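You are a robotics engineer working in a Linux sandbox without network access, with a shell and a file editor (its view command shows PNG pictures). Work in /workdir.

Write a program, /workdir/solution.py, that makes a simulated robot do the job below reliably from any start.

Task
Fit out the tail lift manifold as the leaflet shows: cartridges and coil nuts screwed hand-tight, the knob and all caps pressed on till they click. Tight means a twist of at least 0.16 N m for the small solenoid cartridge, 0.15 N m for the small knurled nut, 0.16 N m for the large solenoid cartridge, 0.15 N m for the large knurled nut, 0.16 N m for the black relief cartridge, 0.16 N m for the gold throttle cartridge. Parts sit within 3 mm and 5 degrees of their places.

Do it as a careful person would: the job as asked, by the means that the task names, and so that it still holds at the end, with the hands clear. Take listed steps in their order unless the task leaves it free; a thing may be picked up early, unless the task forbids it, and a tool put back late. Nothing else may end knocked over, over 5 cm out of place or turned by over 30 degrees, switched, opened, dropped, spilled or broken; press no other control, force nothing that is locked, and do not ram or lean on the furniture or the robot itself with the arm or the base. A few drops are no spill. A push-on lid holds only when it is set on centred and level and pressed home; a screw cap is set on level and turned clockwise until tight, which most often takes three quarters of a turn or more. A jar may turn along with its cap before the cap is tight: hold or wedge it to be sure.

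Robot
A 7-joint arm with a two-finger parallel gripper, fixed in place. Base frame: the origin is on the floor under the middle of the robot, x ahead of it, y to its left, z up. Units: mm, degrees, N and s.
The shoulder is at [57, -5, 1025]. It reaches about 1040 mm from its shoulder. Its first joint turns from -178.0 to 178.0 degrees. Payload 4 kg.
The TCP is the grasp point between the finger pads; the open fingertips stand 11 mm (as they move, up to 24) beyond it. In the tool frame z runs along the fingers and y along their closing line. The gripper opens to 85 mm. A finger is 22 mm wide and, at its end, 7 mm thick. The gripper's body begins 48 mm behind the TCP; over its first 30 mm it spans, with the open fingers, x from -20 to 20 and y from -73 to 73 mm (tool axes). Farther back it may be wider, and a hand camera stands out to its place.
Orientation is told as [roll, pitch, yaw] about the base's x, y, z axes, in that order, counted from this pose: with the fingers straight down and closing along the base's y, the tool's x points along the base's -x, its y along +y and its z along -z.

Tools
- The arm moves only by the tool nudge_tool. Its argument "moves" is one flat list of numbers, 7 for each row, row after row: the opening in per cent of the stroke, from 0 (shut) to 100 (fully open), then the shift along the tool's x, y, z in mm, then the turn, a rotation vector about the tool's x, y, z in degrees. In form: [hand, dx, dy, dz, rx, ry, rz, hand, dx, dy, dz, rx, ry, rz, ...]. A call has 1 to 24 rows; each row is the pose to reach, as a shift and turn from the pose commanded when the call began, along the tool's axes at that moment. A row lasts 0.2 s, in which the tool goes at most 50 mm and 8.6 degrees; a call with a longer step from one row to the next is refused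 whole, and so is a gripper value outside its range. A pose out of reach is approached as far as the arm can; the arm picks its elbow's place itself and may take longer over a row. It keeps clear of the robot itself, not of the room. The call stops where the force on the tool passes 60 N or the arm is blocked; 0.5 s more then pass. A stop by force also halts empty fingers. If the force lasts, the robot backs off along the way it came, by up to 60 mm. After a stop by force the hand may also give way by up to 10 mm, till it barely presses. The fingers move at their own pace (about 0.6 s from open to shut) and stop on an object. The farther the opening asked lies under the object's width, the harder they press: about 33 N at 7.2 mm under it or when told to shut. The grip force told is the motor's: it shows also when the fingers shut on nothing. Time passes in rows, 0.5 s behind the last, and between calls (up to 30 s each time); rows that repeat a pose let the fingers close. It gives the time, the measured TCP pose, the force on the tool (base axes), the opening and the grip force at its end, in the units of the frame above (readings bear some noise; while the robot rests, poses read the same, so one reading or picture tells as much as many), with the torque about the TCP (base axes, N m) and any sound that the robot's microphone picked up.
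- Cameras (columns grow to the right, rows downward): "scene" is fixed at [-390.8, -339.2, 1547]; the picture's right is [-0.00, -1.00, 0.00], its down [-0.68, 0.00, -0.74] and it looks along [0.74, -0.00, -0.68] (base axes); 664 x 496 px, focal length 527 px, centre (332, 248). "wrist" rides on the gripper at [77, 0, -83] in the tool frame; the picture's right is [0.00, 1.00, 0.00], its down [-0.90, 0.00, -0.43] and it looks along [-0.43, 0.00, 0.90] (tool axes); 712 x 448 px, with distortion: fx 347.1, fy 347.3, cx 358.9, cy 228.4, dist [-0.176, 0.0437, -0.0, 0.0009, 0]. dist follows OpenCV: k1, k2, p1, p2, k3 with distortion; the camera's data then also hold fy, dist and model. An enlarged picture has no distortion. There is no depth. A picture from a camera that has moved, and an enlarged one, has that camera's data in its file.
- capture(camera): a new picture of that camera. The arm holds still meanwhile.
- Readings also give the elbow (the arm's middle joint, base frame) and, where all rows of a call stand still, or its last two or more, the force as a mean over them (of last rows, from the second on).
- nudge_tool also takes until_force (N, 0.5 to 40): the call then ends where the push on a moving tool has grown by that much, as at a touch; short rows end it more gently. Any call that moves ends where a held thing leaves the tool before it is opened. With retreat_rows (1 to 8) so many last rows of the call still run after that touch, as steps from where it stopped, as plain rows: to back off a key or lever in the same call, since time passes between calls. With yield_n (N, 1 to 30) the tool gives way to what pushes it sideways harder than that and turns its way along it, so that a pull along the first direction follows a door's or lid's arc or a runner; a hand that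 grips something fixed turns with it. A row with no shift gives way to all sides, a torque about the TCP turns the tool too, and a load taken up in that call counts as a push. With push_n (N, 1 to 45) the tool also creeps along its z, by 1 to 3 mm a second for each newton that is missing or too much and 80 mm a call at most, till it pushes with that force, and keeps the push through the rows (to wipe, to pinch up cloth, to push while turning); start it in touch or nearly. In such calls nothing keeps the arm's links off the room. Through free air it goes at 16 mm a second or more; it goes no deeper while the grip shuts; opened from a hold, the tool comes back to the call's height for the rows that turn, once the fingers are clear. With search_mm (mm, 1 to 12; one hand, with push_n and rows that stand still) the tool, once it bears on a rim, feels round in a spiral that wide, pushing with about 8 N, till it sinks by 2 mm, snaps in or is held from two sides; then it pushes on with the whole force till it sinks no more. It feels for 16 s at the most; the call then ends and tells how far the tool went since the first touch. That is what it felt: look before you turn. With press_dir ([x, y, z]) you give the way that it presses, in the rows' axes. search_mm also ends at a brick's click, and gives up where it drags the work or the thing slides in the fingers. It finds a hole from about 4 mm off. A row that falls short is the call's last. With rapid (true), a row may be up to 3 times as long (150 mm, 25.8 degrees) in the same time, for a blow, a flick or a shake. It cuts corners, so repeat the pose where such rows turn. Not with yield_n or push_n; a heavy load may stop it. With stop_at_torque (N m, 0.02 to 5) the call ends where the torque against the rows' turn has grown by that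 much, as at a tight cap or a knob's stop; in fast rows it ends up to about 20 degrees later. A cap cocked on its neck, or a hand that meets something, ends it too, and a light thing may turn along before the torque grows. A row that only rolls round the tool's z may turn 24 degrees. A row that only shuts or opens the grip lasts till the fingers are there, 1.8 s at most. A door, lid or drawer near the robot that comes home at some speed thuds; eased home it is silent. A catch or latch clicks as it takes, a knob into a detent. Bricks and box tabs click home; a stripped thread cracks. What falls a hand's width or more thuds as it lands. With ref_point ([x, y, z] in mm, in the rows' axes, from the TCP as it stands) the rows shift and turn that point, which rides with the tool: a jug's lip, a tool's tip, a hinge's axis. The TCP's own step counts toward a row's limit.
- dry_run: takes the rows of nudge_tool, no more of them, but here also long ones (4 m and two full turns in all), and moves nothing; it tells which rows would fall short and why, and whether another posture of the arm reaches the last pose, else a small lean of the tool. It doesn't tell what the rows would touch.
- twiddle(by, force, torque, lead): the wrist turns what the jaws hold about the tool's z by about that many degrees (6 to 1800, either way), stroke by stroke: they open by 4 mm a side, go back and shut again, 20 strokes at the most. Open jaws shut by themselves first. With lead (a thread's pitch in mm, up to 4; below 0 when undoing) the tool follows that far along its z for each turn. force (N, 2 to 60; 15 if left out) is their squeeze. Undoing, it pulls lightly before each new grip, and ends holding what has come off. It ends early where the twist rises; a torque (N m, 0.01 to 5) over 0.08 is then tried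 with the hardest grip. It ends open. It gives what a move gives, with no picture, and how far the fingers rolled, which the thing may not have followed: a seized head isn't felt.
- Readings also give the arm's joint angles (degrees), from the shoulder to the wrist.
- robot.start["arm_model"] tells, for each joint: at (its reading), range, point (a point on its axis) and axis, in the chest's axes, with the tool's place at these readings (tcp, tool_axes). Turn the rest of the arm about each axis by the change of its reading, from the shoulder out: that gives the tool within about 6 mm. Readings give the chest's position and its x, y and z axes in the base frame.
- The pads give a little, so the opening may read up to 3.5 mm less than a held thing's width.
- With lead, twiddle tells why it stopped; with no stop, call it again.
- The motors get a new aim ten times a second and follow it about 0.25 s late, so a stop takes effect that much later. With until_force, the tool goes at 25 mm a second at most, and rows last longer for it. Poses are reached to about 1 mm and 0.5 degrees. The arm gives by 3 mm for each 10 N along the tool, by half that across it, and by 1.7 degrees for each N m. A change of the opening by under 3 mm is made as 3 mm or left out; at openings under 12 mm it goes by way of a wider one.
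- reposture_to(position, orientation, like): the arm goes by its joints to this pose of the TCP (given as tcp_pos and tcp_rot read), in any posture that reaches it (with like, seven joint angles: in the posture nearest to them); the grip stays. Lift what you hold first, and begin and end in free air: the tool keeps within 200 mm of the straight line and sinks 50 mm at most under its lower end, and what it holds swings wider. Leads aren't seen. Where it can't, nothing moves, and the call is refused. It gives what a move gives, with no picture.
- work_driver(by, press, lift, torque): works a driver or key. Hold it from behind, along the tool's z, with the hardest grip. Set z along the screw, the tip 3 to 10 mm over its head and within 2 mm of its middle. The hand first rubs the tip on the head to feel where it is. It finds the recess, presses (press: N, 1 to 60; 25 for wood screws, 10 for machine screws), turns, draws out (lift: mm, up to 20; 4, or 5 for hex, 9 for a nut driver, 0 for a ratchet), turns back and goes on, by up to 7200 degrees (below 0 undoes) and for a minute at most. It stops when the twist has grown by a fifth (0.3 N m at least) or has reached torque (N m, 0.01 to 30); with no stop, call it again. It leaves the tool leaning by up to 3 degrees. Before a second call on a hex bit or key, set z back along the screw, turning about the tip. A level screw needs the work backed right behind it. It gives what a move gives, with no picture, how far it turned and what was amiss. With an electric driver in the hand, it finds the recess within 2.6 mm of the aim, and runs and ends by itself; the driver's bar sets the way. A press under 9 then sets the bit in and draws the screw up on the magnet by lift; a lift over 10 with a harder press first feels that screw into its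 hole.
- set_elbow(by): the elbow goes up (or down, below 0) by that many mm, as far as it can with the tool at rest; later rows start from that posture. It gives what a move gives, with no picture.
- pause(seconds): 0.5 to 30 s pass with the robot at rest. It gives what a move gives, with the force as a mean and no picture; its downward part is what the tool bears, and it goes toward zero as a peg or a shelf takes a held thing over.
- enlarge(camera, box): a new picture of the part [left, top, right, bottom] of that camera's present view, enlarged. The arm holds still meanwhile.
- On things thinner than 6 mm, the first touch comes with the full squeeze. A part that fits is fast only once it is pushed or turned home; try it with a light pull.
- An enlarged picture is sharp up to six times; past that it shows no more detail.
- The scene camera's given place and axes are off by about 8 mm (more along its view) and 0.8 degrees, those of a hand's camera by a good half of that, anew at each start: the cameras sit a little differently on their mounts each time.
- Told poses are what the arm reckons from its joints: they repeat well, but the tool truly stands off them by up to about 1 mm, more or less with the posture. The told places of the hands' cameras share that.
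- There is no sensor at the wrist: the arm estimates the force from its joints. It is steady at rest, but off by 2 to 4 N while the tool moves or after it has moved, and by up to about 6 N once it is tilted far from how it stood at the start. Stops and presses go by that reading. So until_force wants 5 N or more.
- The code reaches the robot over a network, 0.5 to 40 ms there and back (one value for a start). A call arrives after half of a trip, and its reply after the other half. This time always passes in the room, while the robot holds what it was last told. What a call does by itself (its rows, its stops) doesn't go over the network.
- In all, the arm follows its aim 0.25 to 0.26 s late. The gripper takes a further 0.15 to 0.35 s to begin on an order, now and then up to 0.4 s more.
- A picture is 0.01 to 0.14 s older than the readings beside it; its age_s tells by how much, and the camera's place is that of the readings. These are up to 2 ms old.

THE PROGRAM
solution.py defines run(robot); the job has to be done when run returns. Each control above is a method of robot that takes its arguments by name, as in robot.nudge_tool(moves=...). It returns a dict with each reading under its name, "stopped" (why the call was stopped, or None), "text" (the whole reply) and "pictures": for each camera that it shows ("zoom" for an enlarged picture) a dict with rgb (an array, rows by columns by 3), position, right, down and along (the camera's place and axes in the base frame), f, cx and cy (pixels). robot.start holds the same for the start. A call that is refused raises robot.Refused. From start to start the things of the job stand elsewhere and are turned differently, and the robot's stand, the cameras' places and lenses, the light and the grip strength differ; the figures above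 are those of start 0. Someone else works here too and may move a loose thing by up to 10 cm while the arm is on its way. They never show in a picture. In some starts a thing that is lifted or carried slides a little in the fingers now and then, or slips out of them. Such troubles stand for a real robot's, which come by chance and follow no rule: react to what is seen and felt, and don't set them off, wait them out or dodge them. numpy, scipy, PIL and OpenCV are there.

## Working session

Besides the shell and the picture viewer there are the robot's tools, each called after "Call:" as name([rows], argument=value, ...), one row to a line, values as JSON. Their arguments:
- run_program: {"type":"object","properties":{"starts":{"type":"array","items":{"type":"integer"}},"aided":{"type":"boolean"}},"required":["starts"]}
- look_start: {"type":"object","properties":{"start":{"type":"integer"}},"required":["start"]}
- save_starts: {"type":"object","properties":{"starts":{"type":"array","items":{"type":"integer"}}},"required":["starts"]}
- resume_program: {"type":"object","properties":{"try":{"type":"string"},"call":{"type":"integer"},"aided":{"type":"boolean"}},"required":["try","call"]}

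Start 0 reads:
time_s: 0.0
tcp_pos: [450.6, 91.1, 1048.0]
tcp_rot: [-0.1, 0.0, -0.1]
contact_force: [0.0, 0.0, 0.0]
wrist_torque: [0.0, 0.0, 0.0]
width: 85.2
finger_force: 0.0
joint angles: [-30.7, 24.8, -64.6, 89.5, 22.6, 80.1, 144.1]
elbow: [202.1, -94.9, 1409.1]
chest position: [-0.1, 0.0, 1024.9]
chest axes: [[1.0, -0.0002, 0.0], [0.0002, 1.0, 0.0], [0.0, 0.0, 1.0]]
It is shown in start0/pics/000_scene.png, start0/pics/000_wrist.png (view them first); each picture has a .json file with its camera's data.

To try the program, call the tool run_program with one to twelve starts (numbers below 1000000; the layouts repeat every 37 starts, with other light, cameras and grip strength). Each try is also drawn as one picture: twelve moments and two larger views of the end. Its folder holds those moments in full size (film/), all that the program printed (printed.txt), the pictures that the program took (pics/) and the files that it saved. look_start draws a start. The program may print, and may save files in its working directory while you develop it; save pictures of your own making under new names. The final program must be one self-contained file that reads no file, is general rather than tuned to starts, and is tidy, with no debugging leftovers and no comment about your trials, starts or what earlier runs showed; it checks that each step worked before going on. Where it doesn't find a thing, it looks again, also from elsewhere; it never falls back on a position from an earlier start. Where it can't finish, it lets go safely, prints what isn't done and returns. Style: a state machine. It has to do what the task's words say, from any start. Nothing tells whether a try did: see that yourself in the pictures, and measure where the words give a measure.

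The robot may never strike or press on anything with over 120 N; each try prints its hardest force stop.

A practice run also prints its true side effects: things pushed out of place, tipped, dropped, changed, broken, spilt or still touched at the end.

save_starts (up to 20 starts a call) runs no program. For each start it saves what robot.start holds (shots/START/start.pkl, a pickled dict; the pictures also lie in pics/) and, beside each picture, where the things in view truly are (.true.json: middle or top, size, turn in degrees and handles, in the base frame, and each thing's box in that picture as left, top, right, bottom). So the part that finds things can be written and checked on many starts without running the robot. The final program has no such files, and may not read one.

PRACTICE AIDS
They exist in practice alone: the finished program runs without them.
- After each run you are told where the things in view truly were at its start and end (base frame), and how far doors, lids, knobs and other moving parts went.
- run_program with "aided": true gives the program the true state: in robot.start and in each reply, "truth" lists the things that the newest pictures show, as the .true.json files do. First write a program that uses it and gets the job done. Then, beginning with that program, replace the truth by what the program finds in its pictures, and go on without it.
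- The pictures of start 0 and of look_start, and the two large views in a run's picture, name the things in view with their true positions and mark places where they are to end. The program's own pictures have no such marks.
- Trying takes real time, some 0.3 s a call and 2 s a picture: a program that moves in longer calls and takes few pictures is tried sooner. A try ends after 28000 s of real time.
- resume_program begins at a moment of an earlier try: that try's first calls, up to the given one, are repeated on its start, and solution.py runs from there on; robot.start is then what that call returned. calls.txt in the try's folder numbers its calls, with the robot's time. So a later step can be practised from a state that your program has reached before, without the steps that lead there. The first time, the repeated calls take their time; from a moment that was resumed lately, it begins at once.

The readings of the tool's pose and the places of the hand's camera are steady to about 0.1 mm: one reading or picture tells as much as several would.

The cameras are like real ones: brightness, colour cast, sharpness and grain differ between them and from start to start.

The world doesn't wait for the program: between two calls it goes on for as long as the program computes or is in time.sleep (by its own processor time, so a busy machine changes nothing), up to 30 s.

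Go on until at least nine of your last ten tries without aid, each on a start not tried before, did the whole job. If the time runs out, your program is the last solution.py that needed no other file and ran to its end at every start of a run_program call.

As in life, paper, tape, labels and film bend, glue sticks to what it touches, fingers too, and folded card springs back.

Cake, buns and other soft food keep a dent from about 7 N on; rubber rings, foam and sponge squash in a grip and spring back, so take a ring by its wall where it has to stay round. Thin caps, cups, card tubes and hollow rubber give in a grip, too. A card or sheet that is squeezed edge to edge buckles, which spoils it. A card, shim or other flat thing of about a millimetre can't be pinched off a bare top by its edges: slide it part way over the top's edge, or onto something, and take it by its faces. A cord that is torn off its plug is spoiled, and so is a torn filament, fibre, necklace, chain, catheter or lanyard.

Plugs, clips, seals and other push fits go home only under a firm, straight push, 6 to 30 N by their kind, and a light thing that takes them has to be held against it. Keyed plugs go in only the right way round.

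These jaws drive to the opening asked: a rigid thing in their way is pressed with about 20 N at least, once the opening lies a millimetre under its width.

```bash
cd /workdir; ls -laR . | head -50; cat start0/pics/*.json; nproc; free -g; python3 -c "import cv2, scipy, numpy; print(cv2.__version__, scipy.__version__, numpy.__version__)"; pip list 2>/dev/null
```

```text
.:
total 16
drwxr-xr-x  4 agent agent 4096 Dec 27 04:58 .
drwxr-xr-x 22 root  root  4096 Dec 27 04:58 ..
drwxr-xr-x  2 agent agent 4096 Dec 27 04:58 pics
drwxr-xr-x  3 agent agent 4096 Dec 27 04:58 start0

./pics:
total 8
drwxr-xr-x 2 agent agent 4096 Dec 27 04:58 .
drwxr-xr-x 4 agent agent 4096 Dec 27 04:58 ..

./start0:
total 12
drwxr-xr-x 3 agent agent 4096 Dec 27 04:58 .
drwxr-xr-x 4 agent agent 4096 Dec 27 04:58 ..
drwxr-xr-x 2 agent agent 4096 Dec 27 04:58 pics

./start0/pics:
total 988
drwxr-xr-x 2 agent agent   4096 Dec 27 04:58 .
drwxr-xr-x 3 agent agent   4096 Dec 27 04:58 ..
-rw-r--r-- 1 agent agent    196 Jan  1  1970 000_scene.json
-rw-r--r-- 1 agent agent 508990 Jan  1  1970 000_scene.png
-rw-r--r-- 1 agent agent    268 Jan  1  1970 000_wrist.json
-rw-r--r-- 1 agent agent 481747 Jan  1  1970 000_wrist.png
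{"position": [-390.8, -339.2, 1547.0], "right": [-0.0005, -1.0, 0.0], "down": [-0.6776, 0.0003, -0.7354], "along": [0.7354, -0.0003, -0.6776], "f": 527.3, "cx": 332.0, "cy": 248.0, "age_s": 0.132}{"position": [373.4, 91.5, 1131.3], "right": [0.0014, 1.0, 0.0004], "down": [0.9025, -0.0014, 0.4307], "along": [0.4307, -0.0002, -0.9025], "f": 347.1, "cx": 358.9, "cy": 228.4, "fy": 347.3, "dist": [-0.176, 0.0437, -0.0, 0.0009, 0], "model": "radial", "age_s": 0.125}2
               total        used        free      shared  buff/cache   available
Mem:               3           0           3           0           0           3
Swap:              0           0           0
4.12.0 1.16.1 2.3.5
```

View /workdir/start0/pics/000_scene.png

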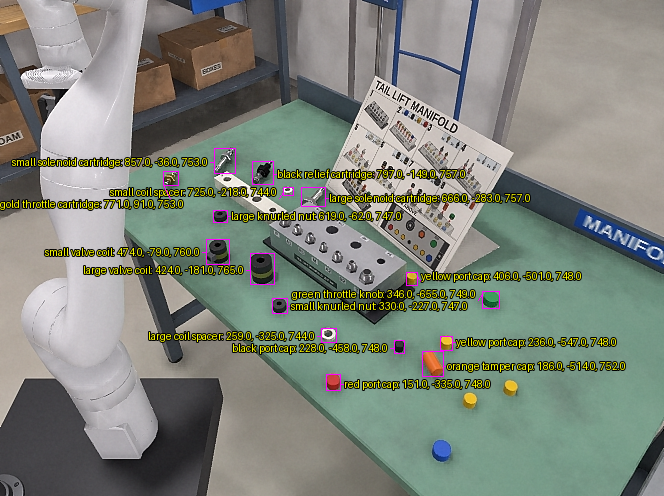

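View /workdir/start0/pics/000_wrist.png

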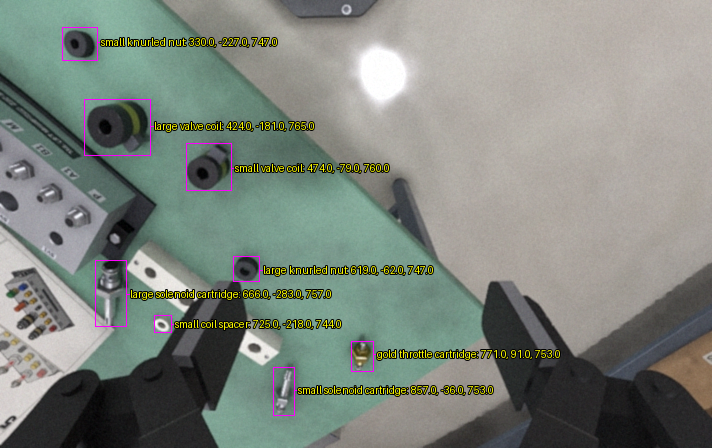

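Call:
save_starts(starts=[0,1,2,3,4,5,6,7,8,9,10,11,12,13,14,15,16,17,18,19])

```text
shots/0: start.pkl, pics/000_scene.true.json, pics/000_wrist.true.json
shots/1: start.pkl, pics/000_scene.true.json, pics/000_wrist.true.json
shots/2: start.pkl, pics/000_scene.true.json, pics/000_wrist.true.json
shots/3: start.pkl, pics/000_scene.true.json, pics/000_wrist.true.json
shots/4: start.pkl, pics/000_scene.true.json, pics/000_wrist.true.json
shots/5: start.pkl, pics/000_scene.true.json, pics/000_wrist.true.json
shots/6: start.pkl, pics/000_scene.true.json, pics/000_wrist.true.json
shots/7: start.pkl, pics/000_scene.true.json, pics/000_wrist.true.json
shots/8: start.pkl, pics/000_scene.true.json, pics/000_wrist.true.json
shots/9: start.pkl, pics/000_scene.true.json, pics/000_wrist.true.json
shots/10: start.pkl, pics/000_scene.true.json, pics/000_wrist.true.json
shots/11: start.pkl, pics/000_scene.true.json, pics/000_wrist.true.json
shots/12: start.pkl, pics/000_scene.true.json, pics/000_wrist.true.json
shots/13: start.pkl, pics/000_scene.true.json, pics/000_wrist.true.json
shots/14: start.pkl, pics/000_scene.true.json, pics/000_wrist.true.json
shots/15: start.pkl, pics/000_scene.true.json, pics/000_wrist.true.json
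shots/16: start.pkl, pics/000_scene.true.json, pics/000_wrist.true.json
shots/17: start.pkl, pics/000_scene.true.json, pics/000_wrist.true.json
shots/18: start.pkl, pics/000_scene.true.json, pics/000_wrist.true.json
shots/19: start.pkl, pics/000_scene.true.json, pics/000_wrist.true.json
```

```bash
cd /workdir; ls shots/0 shots/0/pics; cat shots/0/pics/000_scene.true.json; echo; cat shots/0/pics/000_wrist.true.json; python3 -c "
import pickle
d=pickle.load(open('shots/0/start.pkl','rb'))
for k,v in d.items():
    if k=='pictures':
        for c,p in v.items(): print(c,{a:(b.shape if a=='rgb' else b) for a,b in p.items()})
    else: print(k,v)
"
```

```text
shots/0:
pics
start.pkl

shots/0/pics:
000_scene.json
000_scene.png
000_scene.true.json
000_wrist.json
000_wrist.png
000_wrist.true.json
{"time_s": 0.0, "things": [{"name": "small coil spacer", "centre": [725.0, -218.0, 744.0], "size": [25.0, 25.0, 9.0], "yaw": -17.0, "tilt": 0, "foot_top_z": [740.0, 749.0], "box": [283, 187, 293, 195]}, {"name": "small valve coil", "centre": [474.0, -79.0, 760.0], "size": [37.0, 48.0, 40.0], "yaw": 51.0, "tilt": 0, "foot_top_z": [740.0, 780.0], "box": [206, 239, 229, 264]}, {"name": "large coil spacer", "centre": [259.0, -325.0, 744.0], "size": [28.0, 28.0, 9.0], "yaw": -66.0, "tilt": 0, "foot_top_z": [740.0, 749.0], "box": [321, 328, 336, 342]}, {"name": "large valve coil", "centre": [424.0, -181.0, 765.0], "size": [46.0, 57.0, 50.0], "yaw": -57.0, "tilt": 0, "foot_top_z": [740.0, 790.0], "box": [250, 253, 274, 284]}, {"name": "small solenoid cartridge", "centre": [857.0, -36.0, 753.0], "size": [31.0, 27.0, 112.0], "yaw": -106.0, "tilt": 90, "foot_top_z": [740.0, 767.0], "box": [214, 148, 235, 173]}, {"name": "small knurled nut", "centre": [330.0, -227.0, 747.0], "size": [28.0, 28.0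, 15.0], "yaw": -56.0, "tilt": 0, "foot_top_z": [740.0, 755.0], "box": [272, 298, 287, 313]}, {"name": "large solenoid cartridge", "centre": [666.0, -283.0, 757.0], "size": [42.0, 36.0, 122.0], "yaw": 60.0, "tilt": 93, "foot_top_z": [727.0, 788.0], "box": [301, 187, 325, 206]}, {"name": "large knurled nut", "centre": [619.0, -62.0, 747.0], "size": [31.0, 31.0, 15.0], "yaw": -69.0, "tilt": 0, "foot_top_z": [740.0, 755.0], "box": [213, 210, 227, 222]}, {"name": "black relief cartridge", "centre": [797.0, -149.0, 757.0], "size": [37.0, 32.0, 84.0], "yaw": 62.0, "tilt": 80, "foot_top_z": [734.0, 780.0], "box": [252, 161, 273, 184]}, {"name": "gold throttle cartridge", "centre": [771.0, 91.0, 753.0], "size": [31.0, 27.0, 70.0], "yaw": -97.0, "tilt": 79, "foot_top_z": [733.0, 773.0], "box": [163, 171, 178, 185]}, {"name": "orange tamper cap", "centre": [186.0, -514.0, 752.0], "size": [24.0, 24.0, 39.0], "yaw": -162.0, "tilt": 90, "foot_top_z": [740.0, 764.0], "box": [422, 351, 443, 376]}, {"name": "green throttle knob", "centre": [346.0, -655.0, 749.0], "size": [30.0, 30.0, 18.0], "yaw": -138.0, "tilt": 0, "foot_top_z": [740.0, 758.0], "box": [482, 291, 499, 308]}, {"name": "red port cap", "centre": [151.0, -335.0, 748.0], "size": [24.0, 24.0, 17.0], "yaw": -37.0, "tilt": 0, "foot_top_z": [740.0, 757.0], "box": [326, 374, 340, 390]}, {"name": "yellow port cap", "centre": [406.0, -501.0, 748.0], "size": [21.0, 21.0, 17.0], "yaw": -112.0, "tilt": 0, "foot_top_z": [740.0, 757.0], "box": [406, 272, 417, 285]}, {"name": "yellow port cap", "centre": [236.0, -547.0, 748.0], "size": [21.0, 21.0, 17.0], "yaw": -109.0, "tilt": 0, "foot_top_z": [740.0, 757.0], "box": [440, 336, 452, 350]}, {"name": "black port cap", "centre": [228.0, -458.0, 748.0], "size": [17.0, 17.0, 17.0], "yaw": -33.0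, "tilt": 0, "foot_top_z": [740.0, 757.0], "box": [394, 340, 404, 353]}]}
{"time_s": 0.0, "things": [{"name": "small coil spacer", "centre": [725.0, -218.0, 744.0], "size": [25.0, 25.0, 9.0], "yaw": -17.0, "tilt": 0, "foot_top_z": [740.0, 749.0], "box": [154, 315, 171, 332]}, {"name": "small valve coil", "centre": [474.0, -79.0, 760.0], "size": [37.0, 48.0, 40.0], "yaw": 51.0, "tilt": 0, "foot_top_z": [740.0, 780.0], "box": [186, 143, 231, 190]}, {"name": "large coil spacer", "centre": [259.0, -325.0, 744.0], "size": [28.0, 28.0, 9.0], "yaw": -66.0, "tilt": 0, "foot_top_z": [740.0, 749.0]}, {"name": "large valve coil", "centre": [424.0, -181.0, 765.0], "size": [46.0, 57.0, 50.0], "yaw": -57.0, "tilt": 0, "foot_top_z": [740.0, 790.0], "box": [84, 99, 150, 155]}, {"name": "small solenoid cartridge", "centre": [857.0, -36.0, 753.0], "size": [31.0, 27.0, 112.0], "yaw": -106.0, "tilt": 90, "foot_top_z": [740.0, 767.0], "box": [273, 367, 294, 415]}, {"name": "small knurled nut", "centre": [330.0, -227.0, 747.0], "size": [28.0, 28.0, 15.0], "yaw": -56.0, "tilt": 0, "foot_top_z": [740.0, 755.0], "box": [62, 27, 97, 60]}, {"name": "large solenoid cartridge", "centre": [666.0, -283.0, 757.0], "size": [42.0, 36.0, 122.0], "yaw": 60.0, "tilt": 93, "foot_top_z": [727.0, 788.0], "box": [95, 260, 126, 326]}, {"name": "large knurled nut", "centre": [619.0, -62.0, 747.0], "size": [31.0, 31.0, 15.0], "yaw": -69.0, "tilt": 0, "foot_top_z": [740.0, 755.0], "box": [233, 256, 259, 281]}, {"name": "black relief cartridge", "centre": [797.0, -149.0, 757.0], "size": [37.0, 32.0, 84.0], "yaw": 62.0, "tilt": 80, "foot_top_z": [734.0, 780.0]}, {"name": "gold throttle cartridge", "centre": [771.0, 91.0, 753.0], "size": [31.0, 27.0, 70.0], "yaw": -97.0, "tilt": 79, "foot_top_z": [733.0, 773.0], "box":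 [351, 341, 373, 371]}, {"name": "orange tamper cap", "centre": [186.0, -514.0, 752.0], "size": [24.0, 24.0, 39.0], "yaw": -162.0, "tilt": 90, "foot_top_z": [740.0, 764.0]}, {"name": "green throttle knob", "centre": [346.0, -655.0, 749.0], "size": [30.0, 30.0, 18.0], "yaw": -138.0, "tilt": 0, "foot_top_z": [740.0, 758.0]}, {"name": "red port cap", "centre": [151.0, -335.0, 748.0], "size": [24.0, 24.0, 17.0], "yaw": -37.0, "tilt": 0, "foot_top_z": [740.0, 757.0]}, {"name": "yellow port cap", "centre": [406.0, -501.0, 748.0], "size": [21.0, 21.0, 17.0], "yaw": -112.0, "tilt": 0, "foot_top_z": [740.0, 757.0]}, {"name": "yellow port cap", "centre": [236.0, -547.0, 748.0], "size": [21.0, 21.0, 17.0], "yaw": -109.0, "tilt": 0, "foot_top_z": [740.0, 757.0]}, {"name": "black port cap", "centre": [228.0, -458.0, 748.0], "size": [17.0, 17.0, 17.0], "yaw": -33.0, "tilt": 0, "foot_top_z": [740.0, 757.0]}]}stopped None
text time_s: 0.0
tcp_pos: [450.6, 91.1, 1048.0]
tcp_rot: [-0.1, 0.0, -0.1]
contact_force: [0.0, 0.0, 0.0]
wrist_torque: [0.0, 0.0, 0.0]
width: 85.2
finger_force: 0.0
joint angles: [-30.7, 24.8, -64.6, 89.5, 22.6, 80.1, 144.1]
elbow: [202.1, -94.9, 1409.1]
chest position: [-0.1, 0.0, 1024.9]
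chest axes: [[1.0, -0.0002, 0.0], [0.0002, 1.0, 0.0], [0.0, 0.0, 1.0]]
time_s 0.0
tcp_pos [450.6, 91.1, 1048.0]
tcp_rot [-0.1, 0.0, -0.1]
contact_force [0.0, 0.0, 0.0]
wrist_torque [0.0, 0.0, 0.0]
width 85.2
finger_force 0.0
joint angles [-30.7, 24.8, -64.6, 89.5, 22.6, 80.1, 144.1]
elbow [202.1, -94.9, 1409.1]
chest position [-0.1, 0.0, 1024.9]
chest axes [[1.0, -0.0002, 0.0], [0.0002, 1.0, 0.0], [0.0, 0.0, 1.0]]
scene {'position': array([-390.8, -339.2, 1547. ]), 'right': array([-5.e-04, -1.e+00,  0.e+00]), 'down': array([-6.776e-01,  3.000e-04, -7.354e-01]), 'along': array([ 7.354e-01, -3.000e-04, -6.776e-01]), 'f': 527.3, 'cx': 332.0, 'cy': 248.0, 'age_s': 0.132, 'rgb': (496, 664, 3)}
wrist {'position': array([ 373.4,   91.5, 1131.3]), 'right': array([1.4e-03, 1.0e+00, 4.0e-04]), 'down': array([ 0.9025, -0.0014,  0.4307]), 'along': array([ 4.307e-01, -2.000e-04, -9.025e-01]), 'f': 347.1, 'cx': 358.9, 'cy': 228.4, 'fy': 347.3, 'dist': array([-0.176 ,  0.0437, -0.    ,  0.0009,  0.    ]), 'model': 'radial', 'age_s': 0.125, 'rgb': (448, 712, 3)}
arm_model {'at': [-30.67, 24.76, -64.56, 89.51, 22.64, 80.11, 144.15], 'range': [[-175.0, 175.0], [-126.0, 126.0], [-175.0, 175.0], [2.0, 145.0], [-175.0, 175.0], [-117.0, 117.0], [-175.0, 175.0]], 'point': [[60.0, 0.0, -128.4], [57.3, -4.6, 0.0], [129.8, -55.0, 191.0], [202.5, -95.0, 384.5], [365.9, 30.1, 351.0], [450.5, 91.2, 332.8], [450.5, 91.2, 165.4]], 'axis': [[0.0, 0.0, 1.0], [0.5101, 0.8601, 0.0], [-0.3602, 0.2136, -0.9081], [-0.4862, 0.7878, 0.3782], [-0.7992, -0.5759, 0.1721], [-0.5848, 0.8112, -0.0012], [-0.0004, 0.0012, 1.0]], 'slides': [False, False, False, False, False, False, False], 'tcp': [450.5, 91.0, 23.3], 'tool_axes': [[-1.0, 0.0011, -0.0004], [0.0011, 1.0, -0.0012], [0.0004, -0.0012, -1.0]]}
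```

```bash
cd /workdir; mkdir -p tmp; python3 -c "
import cv2, numpy as np
for g in range(5):
    ims=[cv2.imread(f'shots/{i}/pics/000_scene.png') for i in range(g*4,g*4+4)]
    ims=[cv2.resize(i,(830,620),interpolation=cv2.INTER_CUBIC) for i in ims]
    cv2.imwrite(f'tmp/m{g}.png',np.vstack([np.hstack(ims[:2]),np.hstack(ims[2:])]))
"
```

```text
(no output)
```

View /workdir/tmp/m0.png

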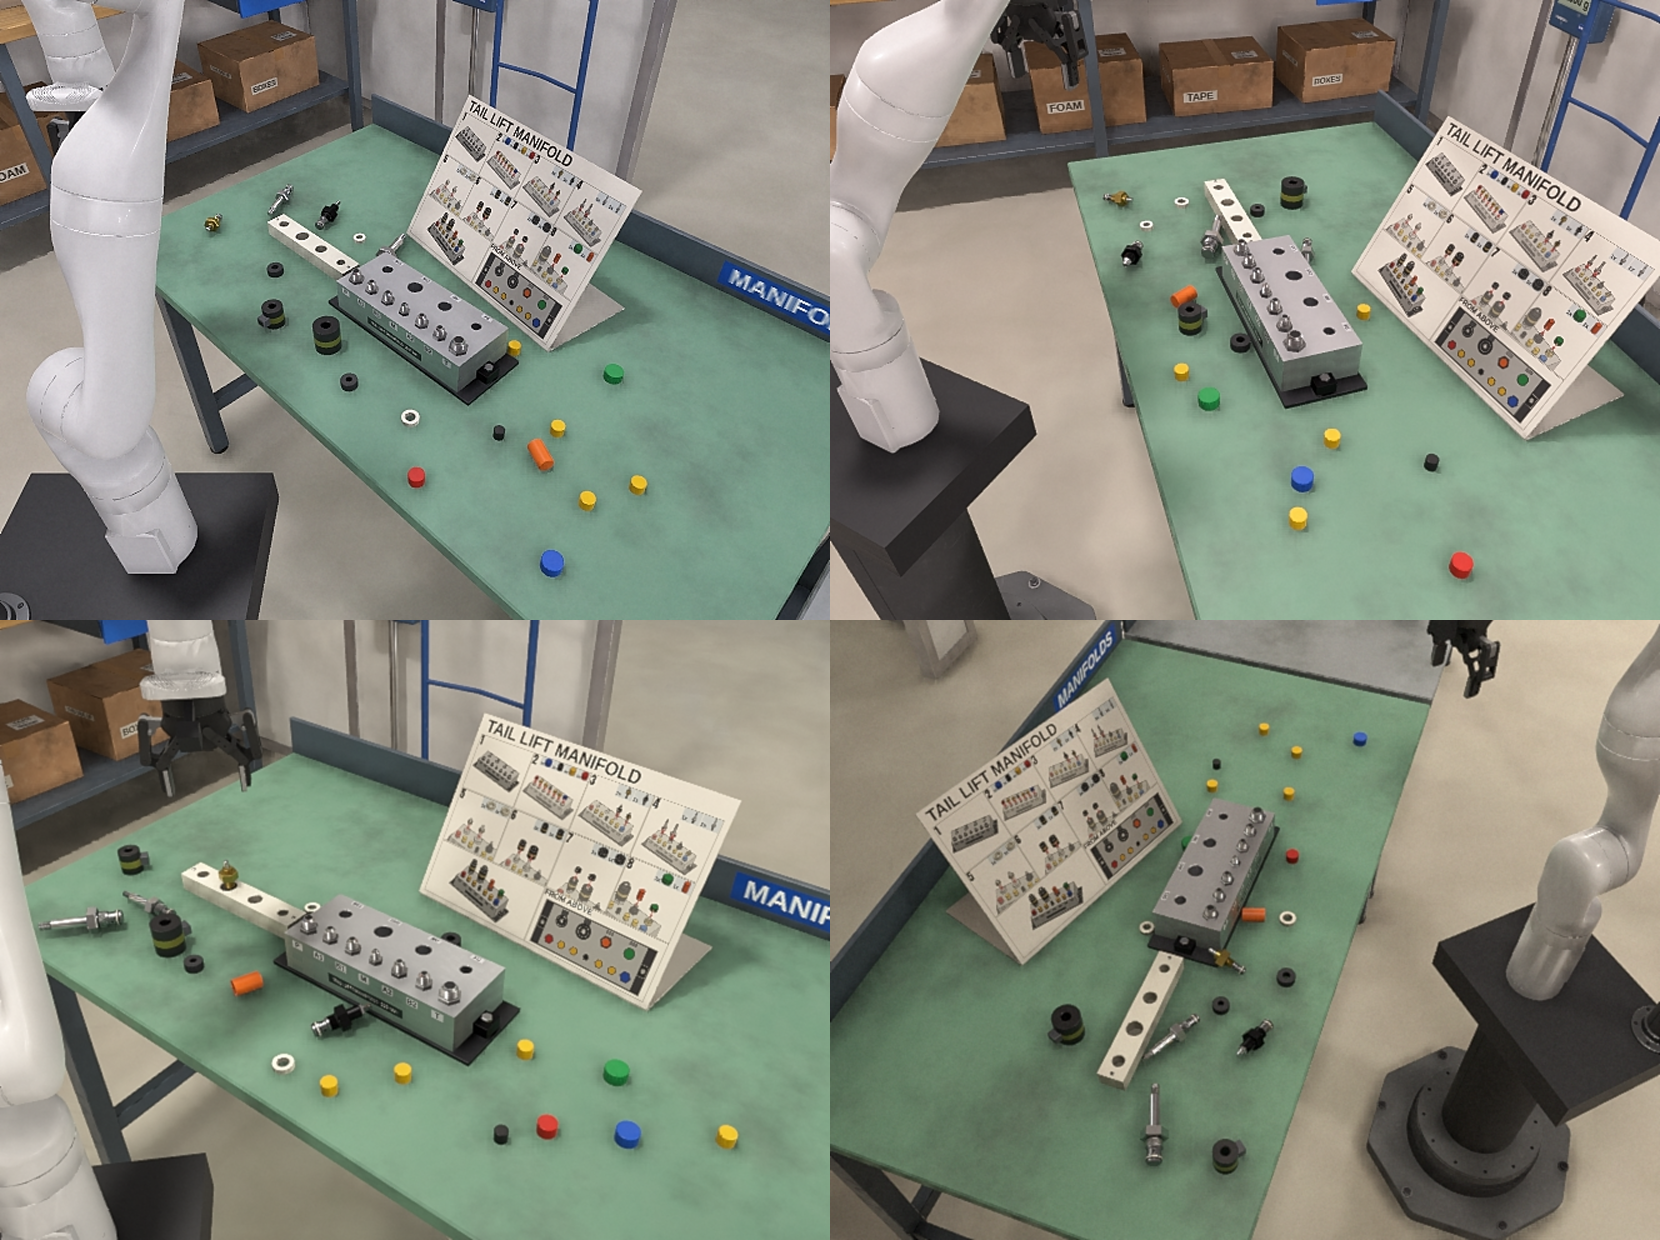

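View /workdir/tmp/m1.png

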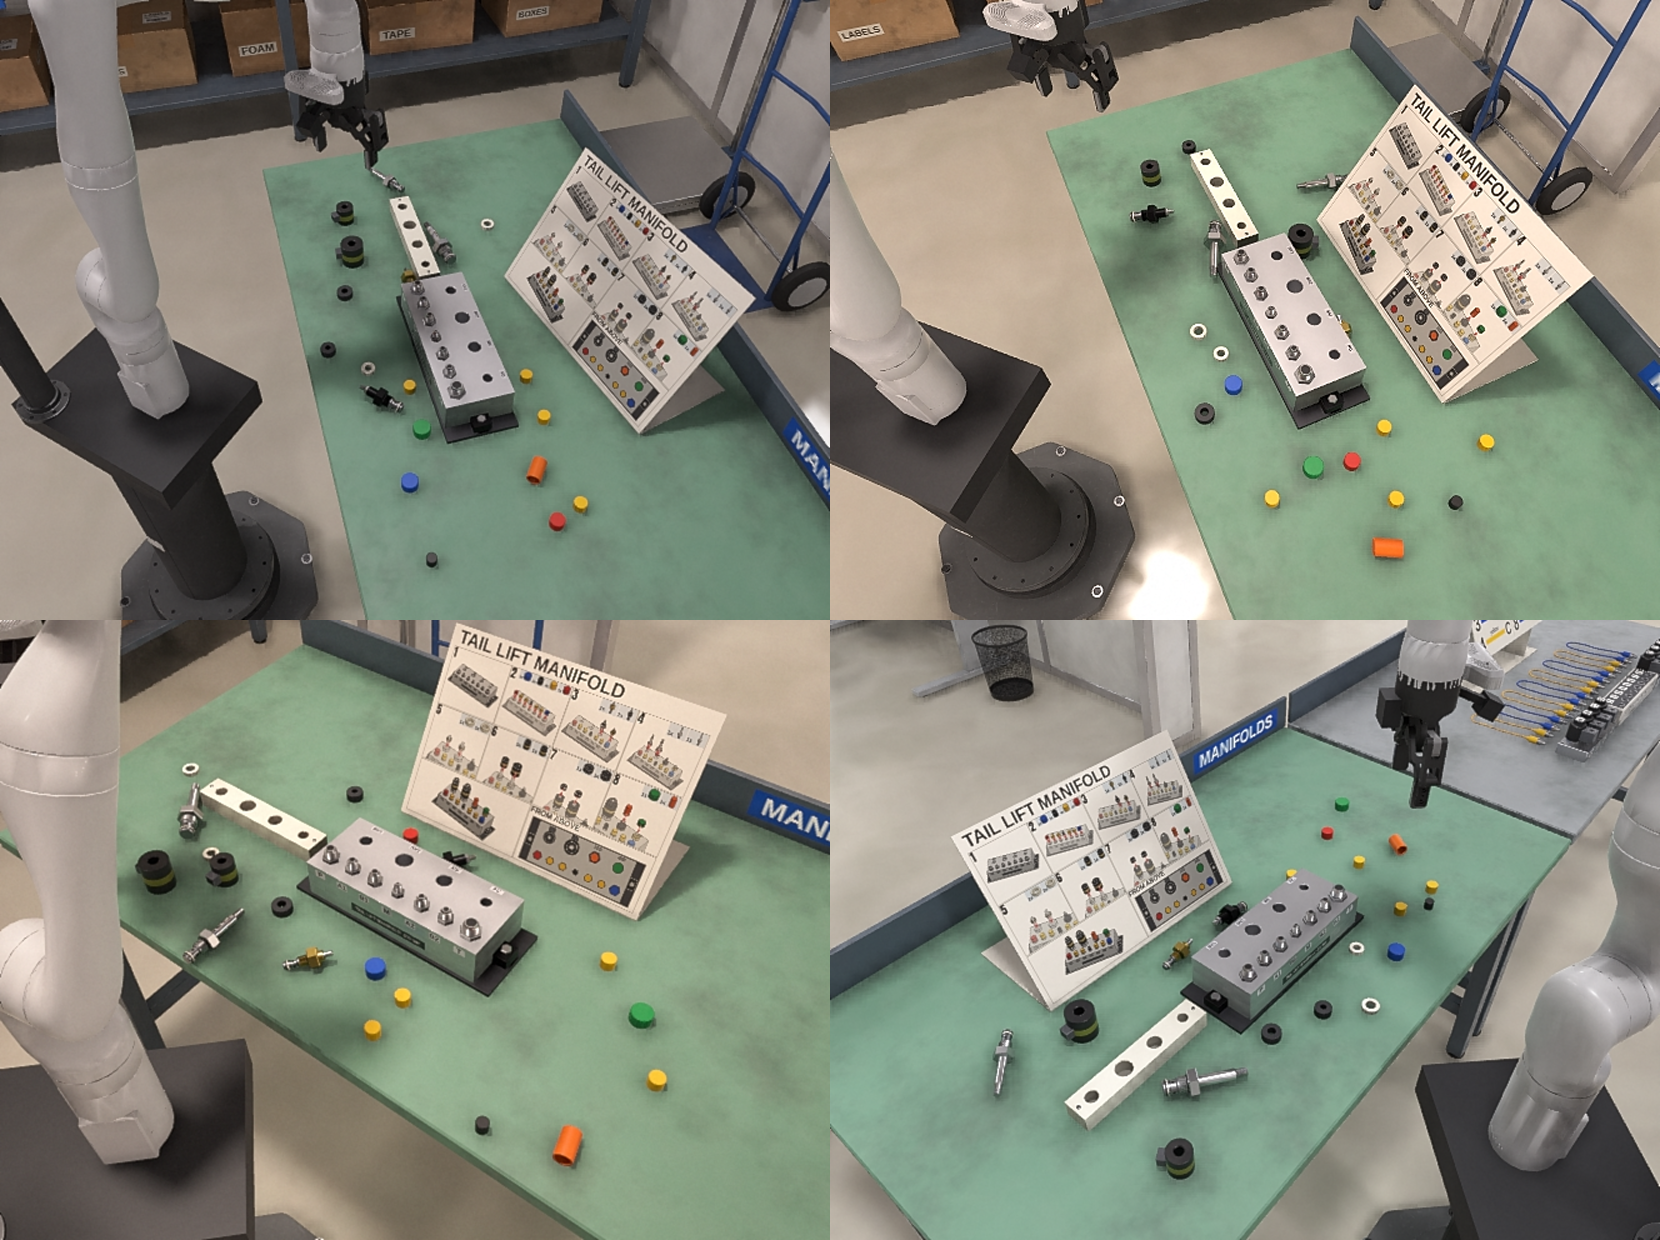

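Call:
save_starts(starts=[20,21,22,23,24,25,26,27,28,29,30,31,32,33,34,35,36])

```text
shots/20: start.pkl, pics/000_scene.true.json, pics/000_wrist.true.json
shots/21: start.pkl, pics/000_scene.true.json, pics/000_wrist.true.json
shots/22: start.pkl, pics/000_scene.true.json, pics/000_wrist.true.json
shots/23: start.pkl, pics/000_scene.true.json, pics/000_wrist.true.json
shots/24: start.pkl, pics/000_scene.true.json, pics/000_wrist.true.json
shots/25: start.pkl, pics/000_scene.true.json, pics/000_wrist.true.json
shots/26: start.pkl, pics/000_scene.true.json, pics/000_wrist.true.json
shots/27: start.pkl, pics/000_scene.true.json, pics/000_wrist.true.json
shots/28: start.pkl, pics/000_scene.true.json, pics/000_wrist.true.json
shots/29: start.pkl, pics/000_scene.true.json, pics/000_wrist.true.json
shots/30: start.pkl, pics/000_scene.true.json, pics/000_wrist.true.json
shots/31: start.pkl, pics/000_scene.true.json, pics/000_wrist.true.json
shots/32: start.pkl, pics/000_scene.true.json, pics/000_wrist.true.json
shots/33: start.pkl, pics/000_scene.true.json, pics/000_wrist.true.json
shots/34: start.pkl, pics/000_scene.true.json, pics/000_wrist.true.json
shots/35: start.pkl, pics/000_scene.true.json, pics/000_wrist.true.json
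shots/36: start.pkl, pics/000_scene.true.json, pics/000_wrist.true.json
```

```bash
cd /workdir; cat > solution.py <<'EOF'
def run(robot):
    print(robot.start.get('truth'))
    for box in ([320,70,520,220],[330,130,530,280],[260,195,420,325],[350,80,461,163],[420,110,531,193],[325,140,436,223],[390,190,501,273],[160,135,340,250]):
        r=robot.enlarge(camera='scene',box=box)
        p=r['pictures']['zoom']
        print({a:(b.shape if a=='rgb' else b) for a,b in p.items()})
    print(r['text'])
    print(r.keys())
    print(r.get('truth'))
EOF
```

```text
(no output)
```

Call:
run_program(starts=[0], aided=true)

```text
start 0: the program ran to its end; ended at 0 s after 8 calls; force stops 0; side effects: none; picture: runs/003_start0/film.png
truly, at the start (base frame, mm): small coil spacer middle [725.0, -218.0, 744.0], turned -17.0 degrees; small valve coil middle [474.0, -79.0, 760.0], turned 51.0 degrees; large coil spacer middle [259.0, -325.0, 744.0], turned -66.0 degrees; large valve coil middle [424.0, -181.0, 765.0], turned -57.0 degrees; small solenoid cartridge middle [857.0, -36.0, 753.0], turned -106.0 degrees; small knurled nut middle [330.0, -227.0, 747.0], turned -56.0 degrees; large solenoid cartridge middle [666.0, -283.0, 757.0], turned 60.0 degrees; large knurled nut middle [619.0, -62.0, 747.0], turned -69.0 degrees; black relief cartridge middle [797.0, -149.0, 757.0], turned 62.0 degrees; gold throttle cartridge middle [771.0, 91.0, 753.0], turned -97.0 degrees; orange tamper cap middle [186.0, -514.0, 752.0], turned -162.0 degrees; green throttle knob middle [346.0, -655.0, 749.0], turned -138.0 degrees; red port cap middle [151.0, -335.0, 748.0], turned -37.0 degrees; yellow port cap middle [406.0, -501.0, 748.0], turned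 -112.0 degrees; yellow port cap middle [236.0, -547.0, 748.0], turned -109.0 degrees; black port cap middle [228.0, -458.0, 748.0], turned -33.0 degrees
truly, at the end (base frame, mm): small coil spacer middle [725.0, -218.0, 744.0], turned -17.0 degrees; small valve coil middle [474.0, -79.0, 760.0], turned 51.0 degrees; large coil spacer middle [259.0, -325.0, 744.0], turned -66.0 degrees; large valve coil middle [424.0, -181.0, 765.0], turned -57.0 degrees; small solenoid cartridge middle [857.0, -36.0, 753.0], turned -106.0 degrees; small knurled nut middle [330.0, -227.0, 747.0], turned -56.0 degrees; large solenoid cartridge middle [666.0, -283.0, 757.0], turned 60.0 degrees; large knurled nut middle [619.0, -62.0, 747.0], turned -69.0 degrees; black relief cartridge middle [797.0, -149.0, 757.0], turned 62.0 degrees; gold throttle cartridge middle [771.0, 91.0, 753.0], turned -97.0 degrees; orange tamper cap middle [186.0, -514.0, 752.0], turned -162.0 degrees; green throttle knob middle [346.0, -655.0, 749.0], turned -138.0 degrees; red port cap middle [151.0, -335.0, 748.0], turned -37.0 degrees; yellow port cap middle [406.0, -501.0, 748.0], turned -112.0 degrees; yellow port cap middle [236.0, -547.0, 748.0], turned -109.0 degrees; black port cap middle [228.0, -458.0, 748.0], turned -33.0 degrees
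 cy of its own
dict_keys(['stopped', 'text', '3.69 times; it has an f, cx and cy of its own', 'truth', 'pictures'])
[{'name': 'small coil spacer', 'centre': [725.0, -218.0, 744.0], 'size': [25.0, 25.0, 9.0], 'yaw': -17.0, 'tilt': 0, 'foot_top_z': [740.0, 749.0]}, {'name': 'small valve coil', 'centre': [474.0, -79.0, 760.0], 'size': [37.0, 48.0, 40.0], 'yaw': 51.0, 'tilt': 0, 'foot_top_z': [740.0, 780.0]}, {'name': 'large coil spacer', 'centre': [259.0, -325.0, 744.0], 'size': [28.0, 28.0, 9.0], 'yaw': -66.0, 'tilt': 0, 'foot_top_z': [740.0, 749.0]}, {'name': 'large valve coil', 'centre': [424.0, -181.0, 765.0], 'size': [46.0, 57.0, 50.0], 'yaw': -57.0, 'tilt': 0, 'foot_top_z': [740.0, 790.0]}, {'name': 'small solenoid cartridge', 'centre': [857.0, -36.0, 753.0], 'size': [31.0, 27.0, 112.0], 'yaw': -106.0, 'tilt': 90, 'foot_top_z': [740.0, 767.0]}, {'name': 'small knurled nut', 'centre': [330.0, -227.0, 747.0], 'size': [28.0, 28.0, 15.0], 'yaw': -56.0, 'tilt': 0, 'foot_top_z': [740.0, 755.0]}, {'name': 'large solenoid cartridge', 'centre': [666.0, -283.0, 757.0], 'size': [42.0, 36.0, 122.0], 'yaw': 60.0, 'tilt': 93, 'foot_top_z': [727.0, 788.0]}, {'name': 'large knurled nut', 'centre': [619.0, -62.0, 747.0], 'size': [31.0, 31.0, 15.0], 'yaw': -69.0, 'tilt': 0, 'foot_top_z': [740.0, 755.0]}, {'name': 'black relief cartridge', 'centre': [797.0, -149.0, 757.0], 'size': [37.0, 32.0, 84.0], 'yaw': 62.0, 'tilt': 80, 'foot_top_z': [734.0, 780.0]}, {'name': 'gold throttle cartridge', 'centre': [771.0, 91.0, 753.0], 'size': [31.0, 27.0, 70.0], 'yaw': -97.0, 'tilt': 79, 'foot_top_z': [733.0, 773.0]}, {'name': 'orange tamper cap', 'centre': [186.0, -514.0, 752.0], 'size': [24.0, 24.0, 39.0], 'yaw': -162.0, 'tilt': 90, 'foot_top_z': [740.0, 764.0]}, {'name': 'green throttle knob', 'centre':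 [346.0, -655.0, 749.0], 'size': [30.0, 30.0, 18.0], 'yaw': -138.0, 'tilt': 0, 'foot_top_z': [740.0, 758.0]}, {'name': 'red port cap', 'centre': [151.0, -335.0, 748.0], 'size': [24.0, 24.0, 17.0], 'yaw': -37.0, 'tilt': 0, 'foot_top_z': [740.0, 757.0]}, {'name': 'yellow port cap', 'centre': [406.0, -501.0, 748.0], 'size': [21.0, 21.0, 17.0], 'yaw': -112.0, 'tilt': 0, 'foot_top_z': [740.0, 757.0]}, {'name': 'yellow port cap', 'centre': [236.0, -547.0, 748.0], 'size': [21.0, 21.0, 17.0], 'yaw': -109.0, 'tilt': 0, 'foot_top_z': [740.0, 757.0]}, {'name': 'black port cap', 'centre': [228.0, -458.0, 748.0], 'size': [17.0, 17.0, 17.0], 'yaw': -33.0, 'tilt': 0, 'foot_top_z': [740.0, 757.0]}]
```

```bash
cd /workdir; ls -R runs/003_start0 | head -50; head -c 3000 runs/003_start0/printed.txt | tail -c 100; grep -a position runs/003_start0/printed.txt | head -3; cat runs/003_start0/calls.txt
```

```text
runs/003_start0:
calls.txt
film
film.png
pics
printed.txt
solution.py

runs/003_start0/film:
00_0s.png
01_0s.png
02_0s.png
03_0s.png
04_0s.png
05_0s.png
06_0s.png
07_0s.png
08_0s.png
09_0s.png
10_0s.png
11_0s.png

runs/003_start0/pics:
000_scene.json
000_scene.png
000_wrist.json
000_wrist.png
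001_zoom.json
001_zoom.png
002_zoom.json
002_zoom.png
003_zoom.json
003_zoom.png
004_zoom.json
004_zoom.png
005_zoom.json
005_zoom.png
006_zoom.json
006_zoom.png
007_zoom.json
007_zoom.png
008_zoom.json
008_zoom.png
: 0.115, 'rgb': (496, 664, 3)}
{'position': array([-390.8, -339.2, 1547. ]), 'right': array([-5.e-04{'position': array([-390.8, -339.2, 1547. ]), 'right': array([-5.e-04, -1.e+00,  0.e+00]), 'down': array([-6.776e-01,  3.000e-04, -7.354e-01]), 'along': array([ 7.354e-01, -3.000e-04, -6.776e-01]), 'f': 1743.7, 'cx': 41.0, 'cy': 588.6, 'age_s': 0.129, 'rgb': (496, 664, 3)}
{'position': array([-390.8, -339.2, 1547. ]), 'right': array([-5.e-04, -1.e+00,  0.e+00]), 'down': array([-6.776e-01,  3.000e-04, -7.354e-01]), 'along': array([ 7.354e-01, -3.000e-04, -6.776e-01]), 'f': 1743.7, 'cx': 7.9, 'cy': 390.2, 'age_s': 0.115, 'rgb': (496, 664, 3)}
{'position': array([-390.8, -339.2, 1547. ]), 'right': array([-5.e-04, -1.e+00,  0.e+00]), 'down': array([-6.776e-01,  3.000e-04, -7.354e-01]), 'along': array([ 7.354e-01, -3.000e-04, -6.776e-01]), 'f': 2011.9, 'cx': 301.5, 'cy': 202.2, 'age_s': 0.125, 'rgb': (496, 664, 3)}
1 0.0 s enlarge
2 0.1 s enlarge
3 0.1 s enlarge
4 0.1 s enlarge
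5 0.1 s enlarge
6 0.1 s enlarge
7 0.1 s enlarge
8 0.1 s enlarge
```

```bash
cd /workdir; python3 -c "
import cv2, numpy as np
ims=[cv2.imread(f'runs/003_start0/pics/00{i}_zoom.png') for i in range(1,9)]
cv2.imwrite(f'tmp/a.png',np.vstack([np.hstack(ims[3:5]),np.hstack(ims[5:7])]))
cv2.imwrite(f'tmp/b.png',np.vstack([np.hstack([ims[0],ims[1]]),np.hstack([ims[2],ims[7]])]))
"
```

```text
(no output)
```

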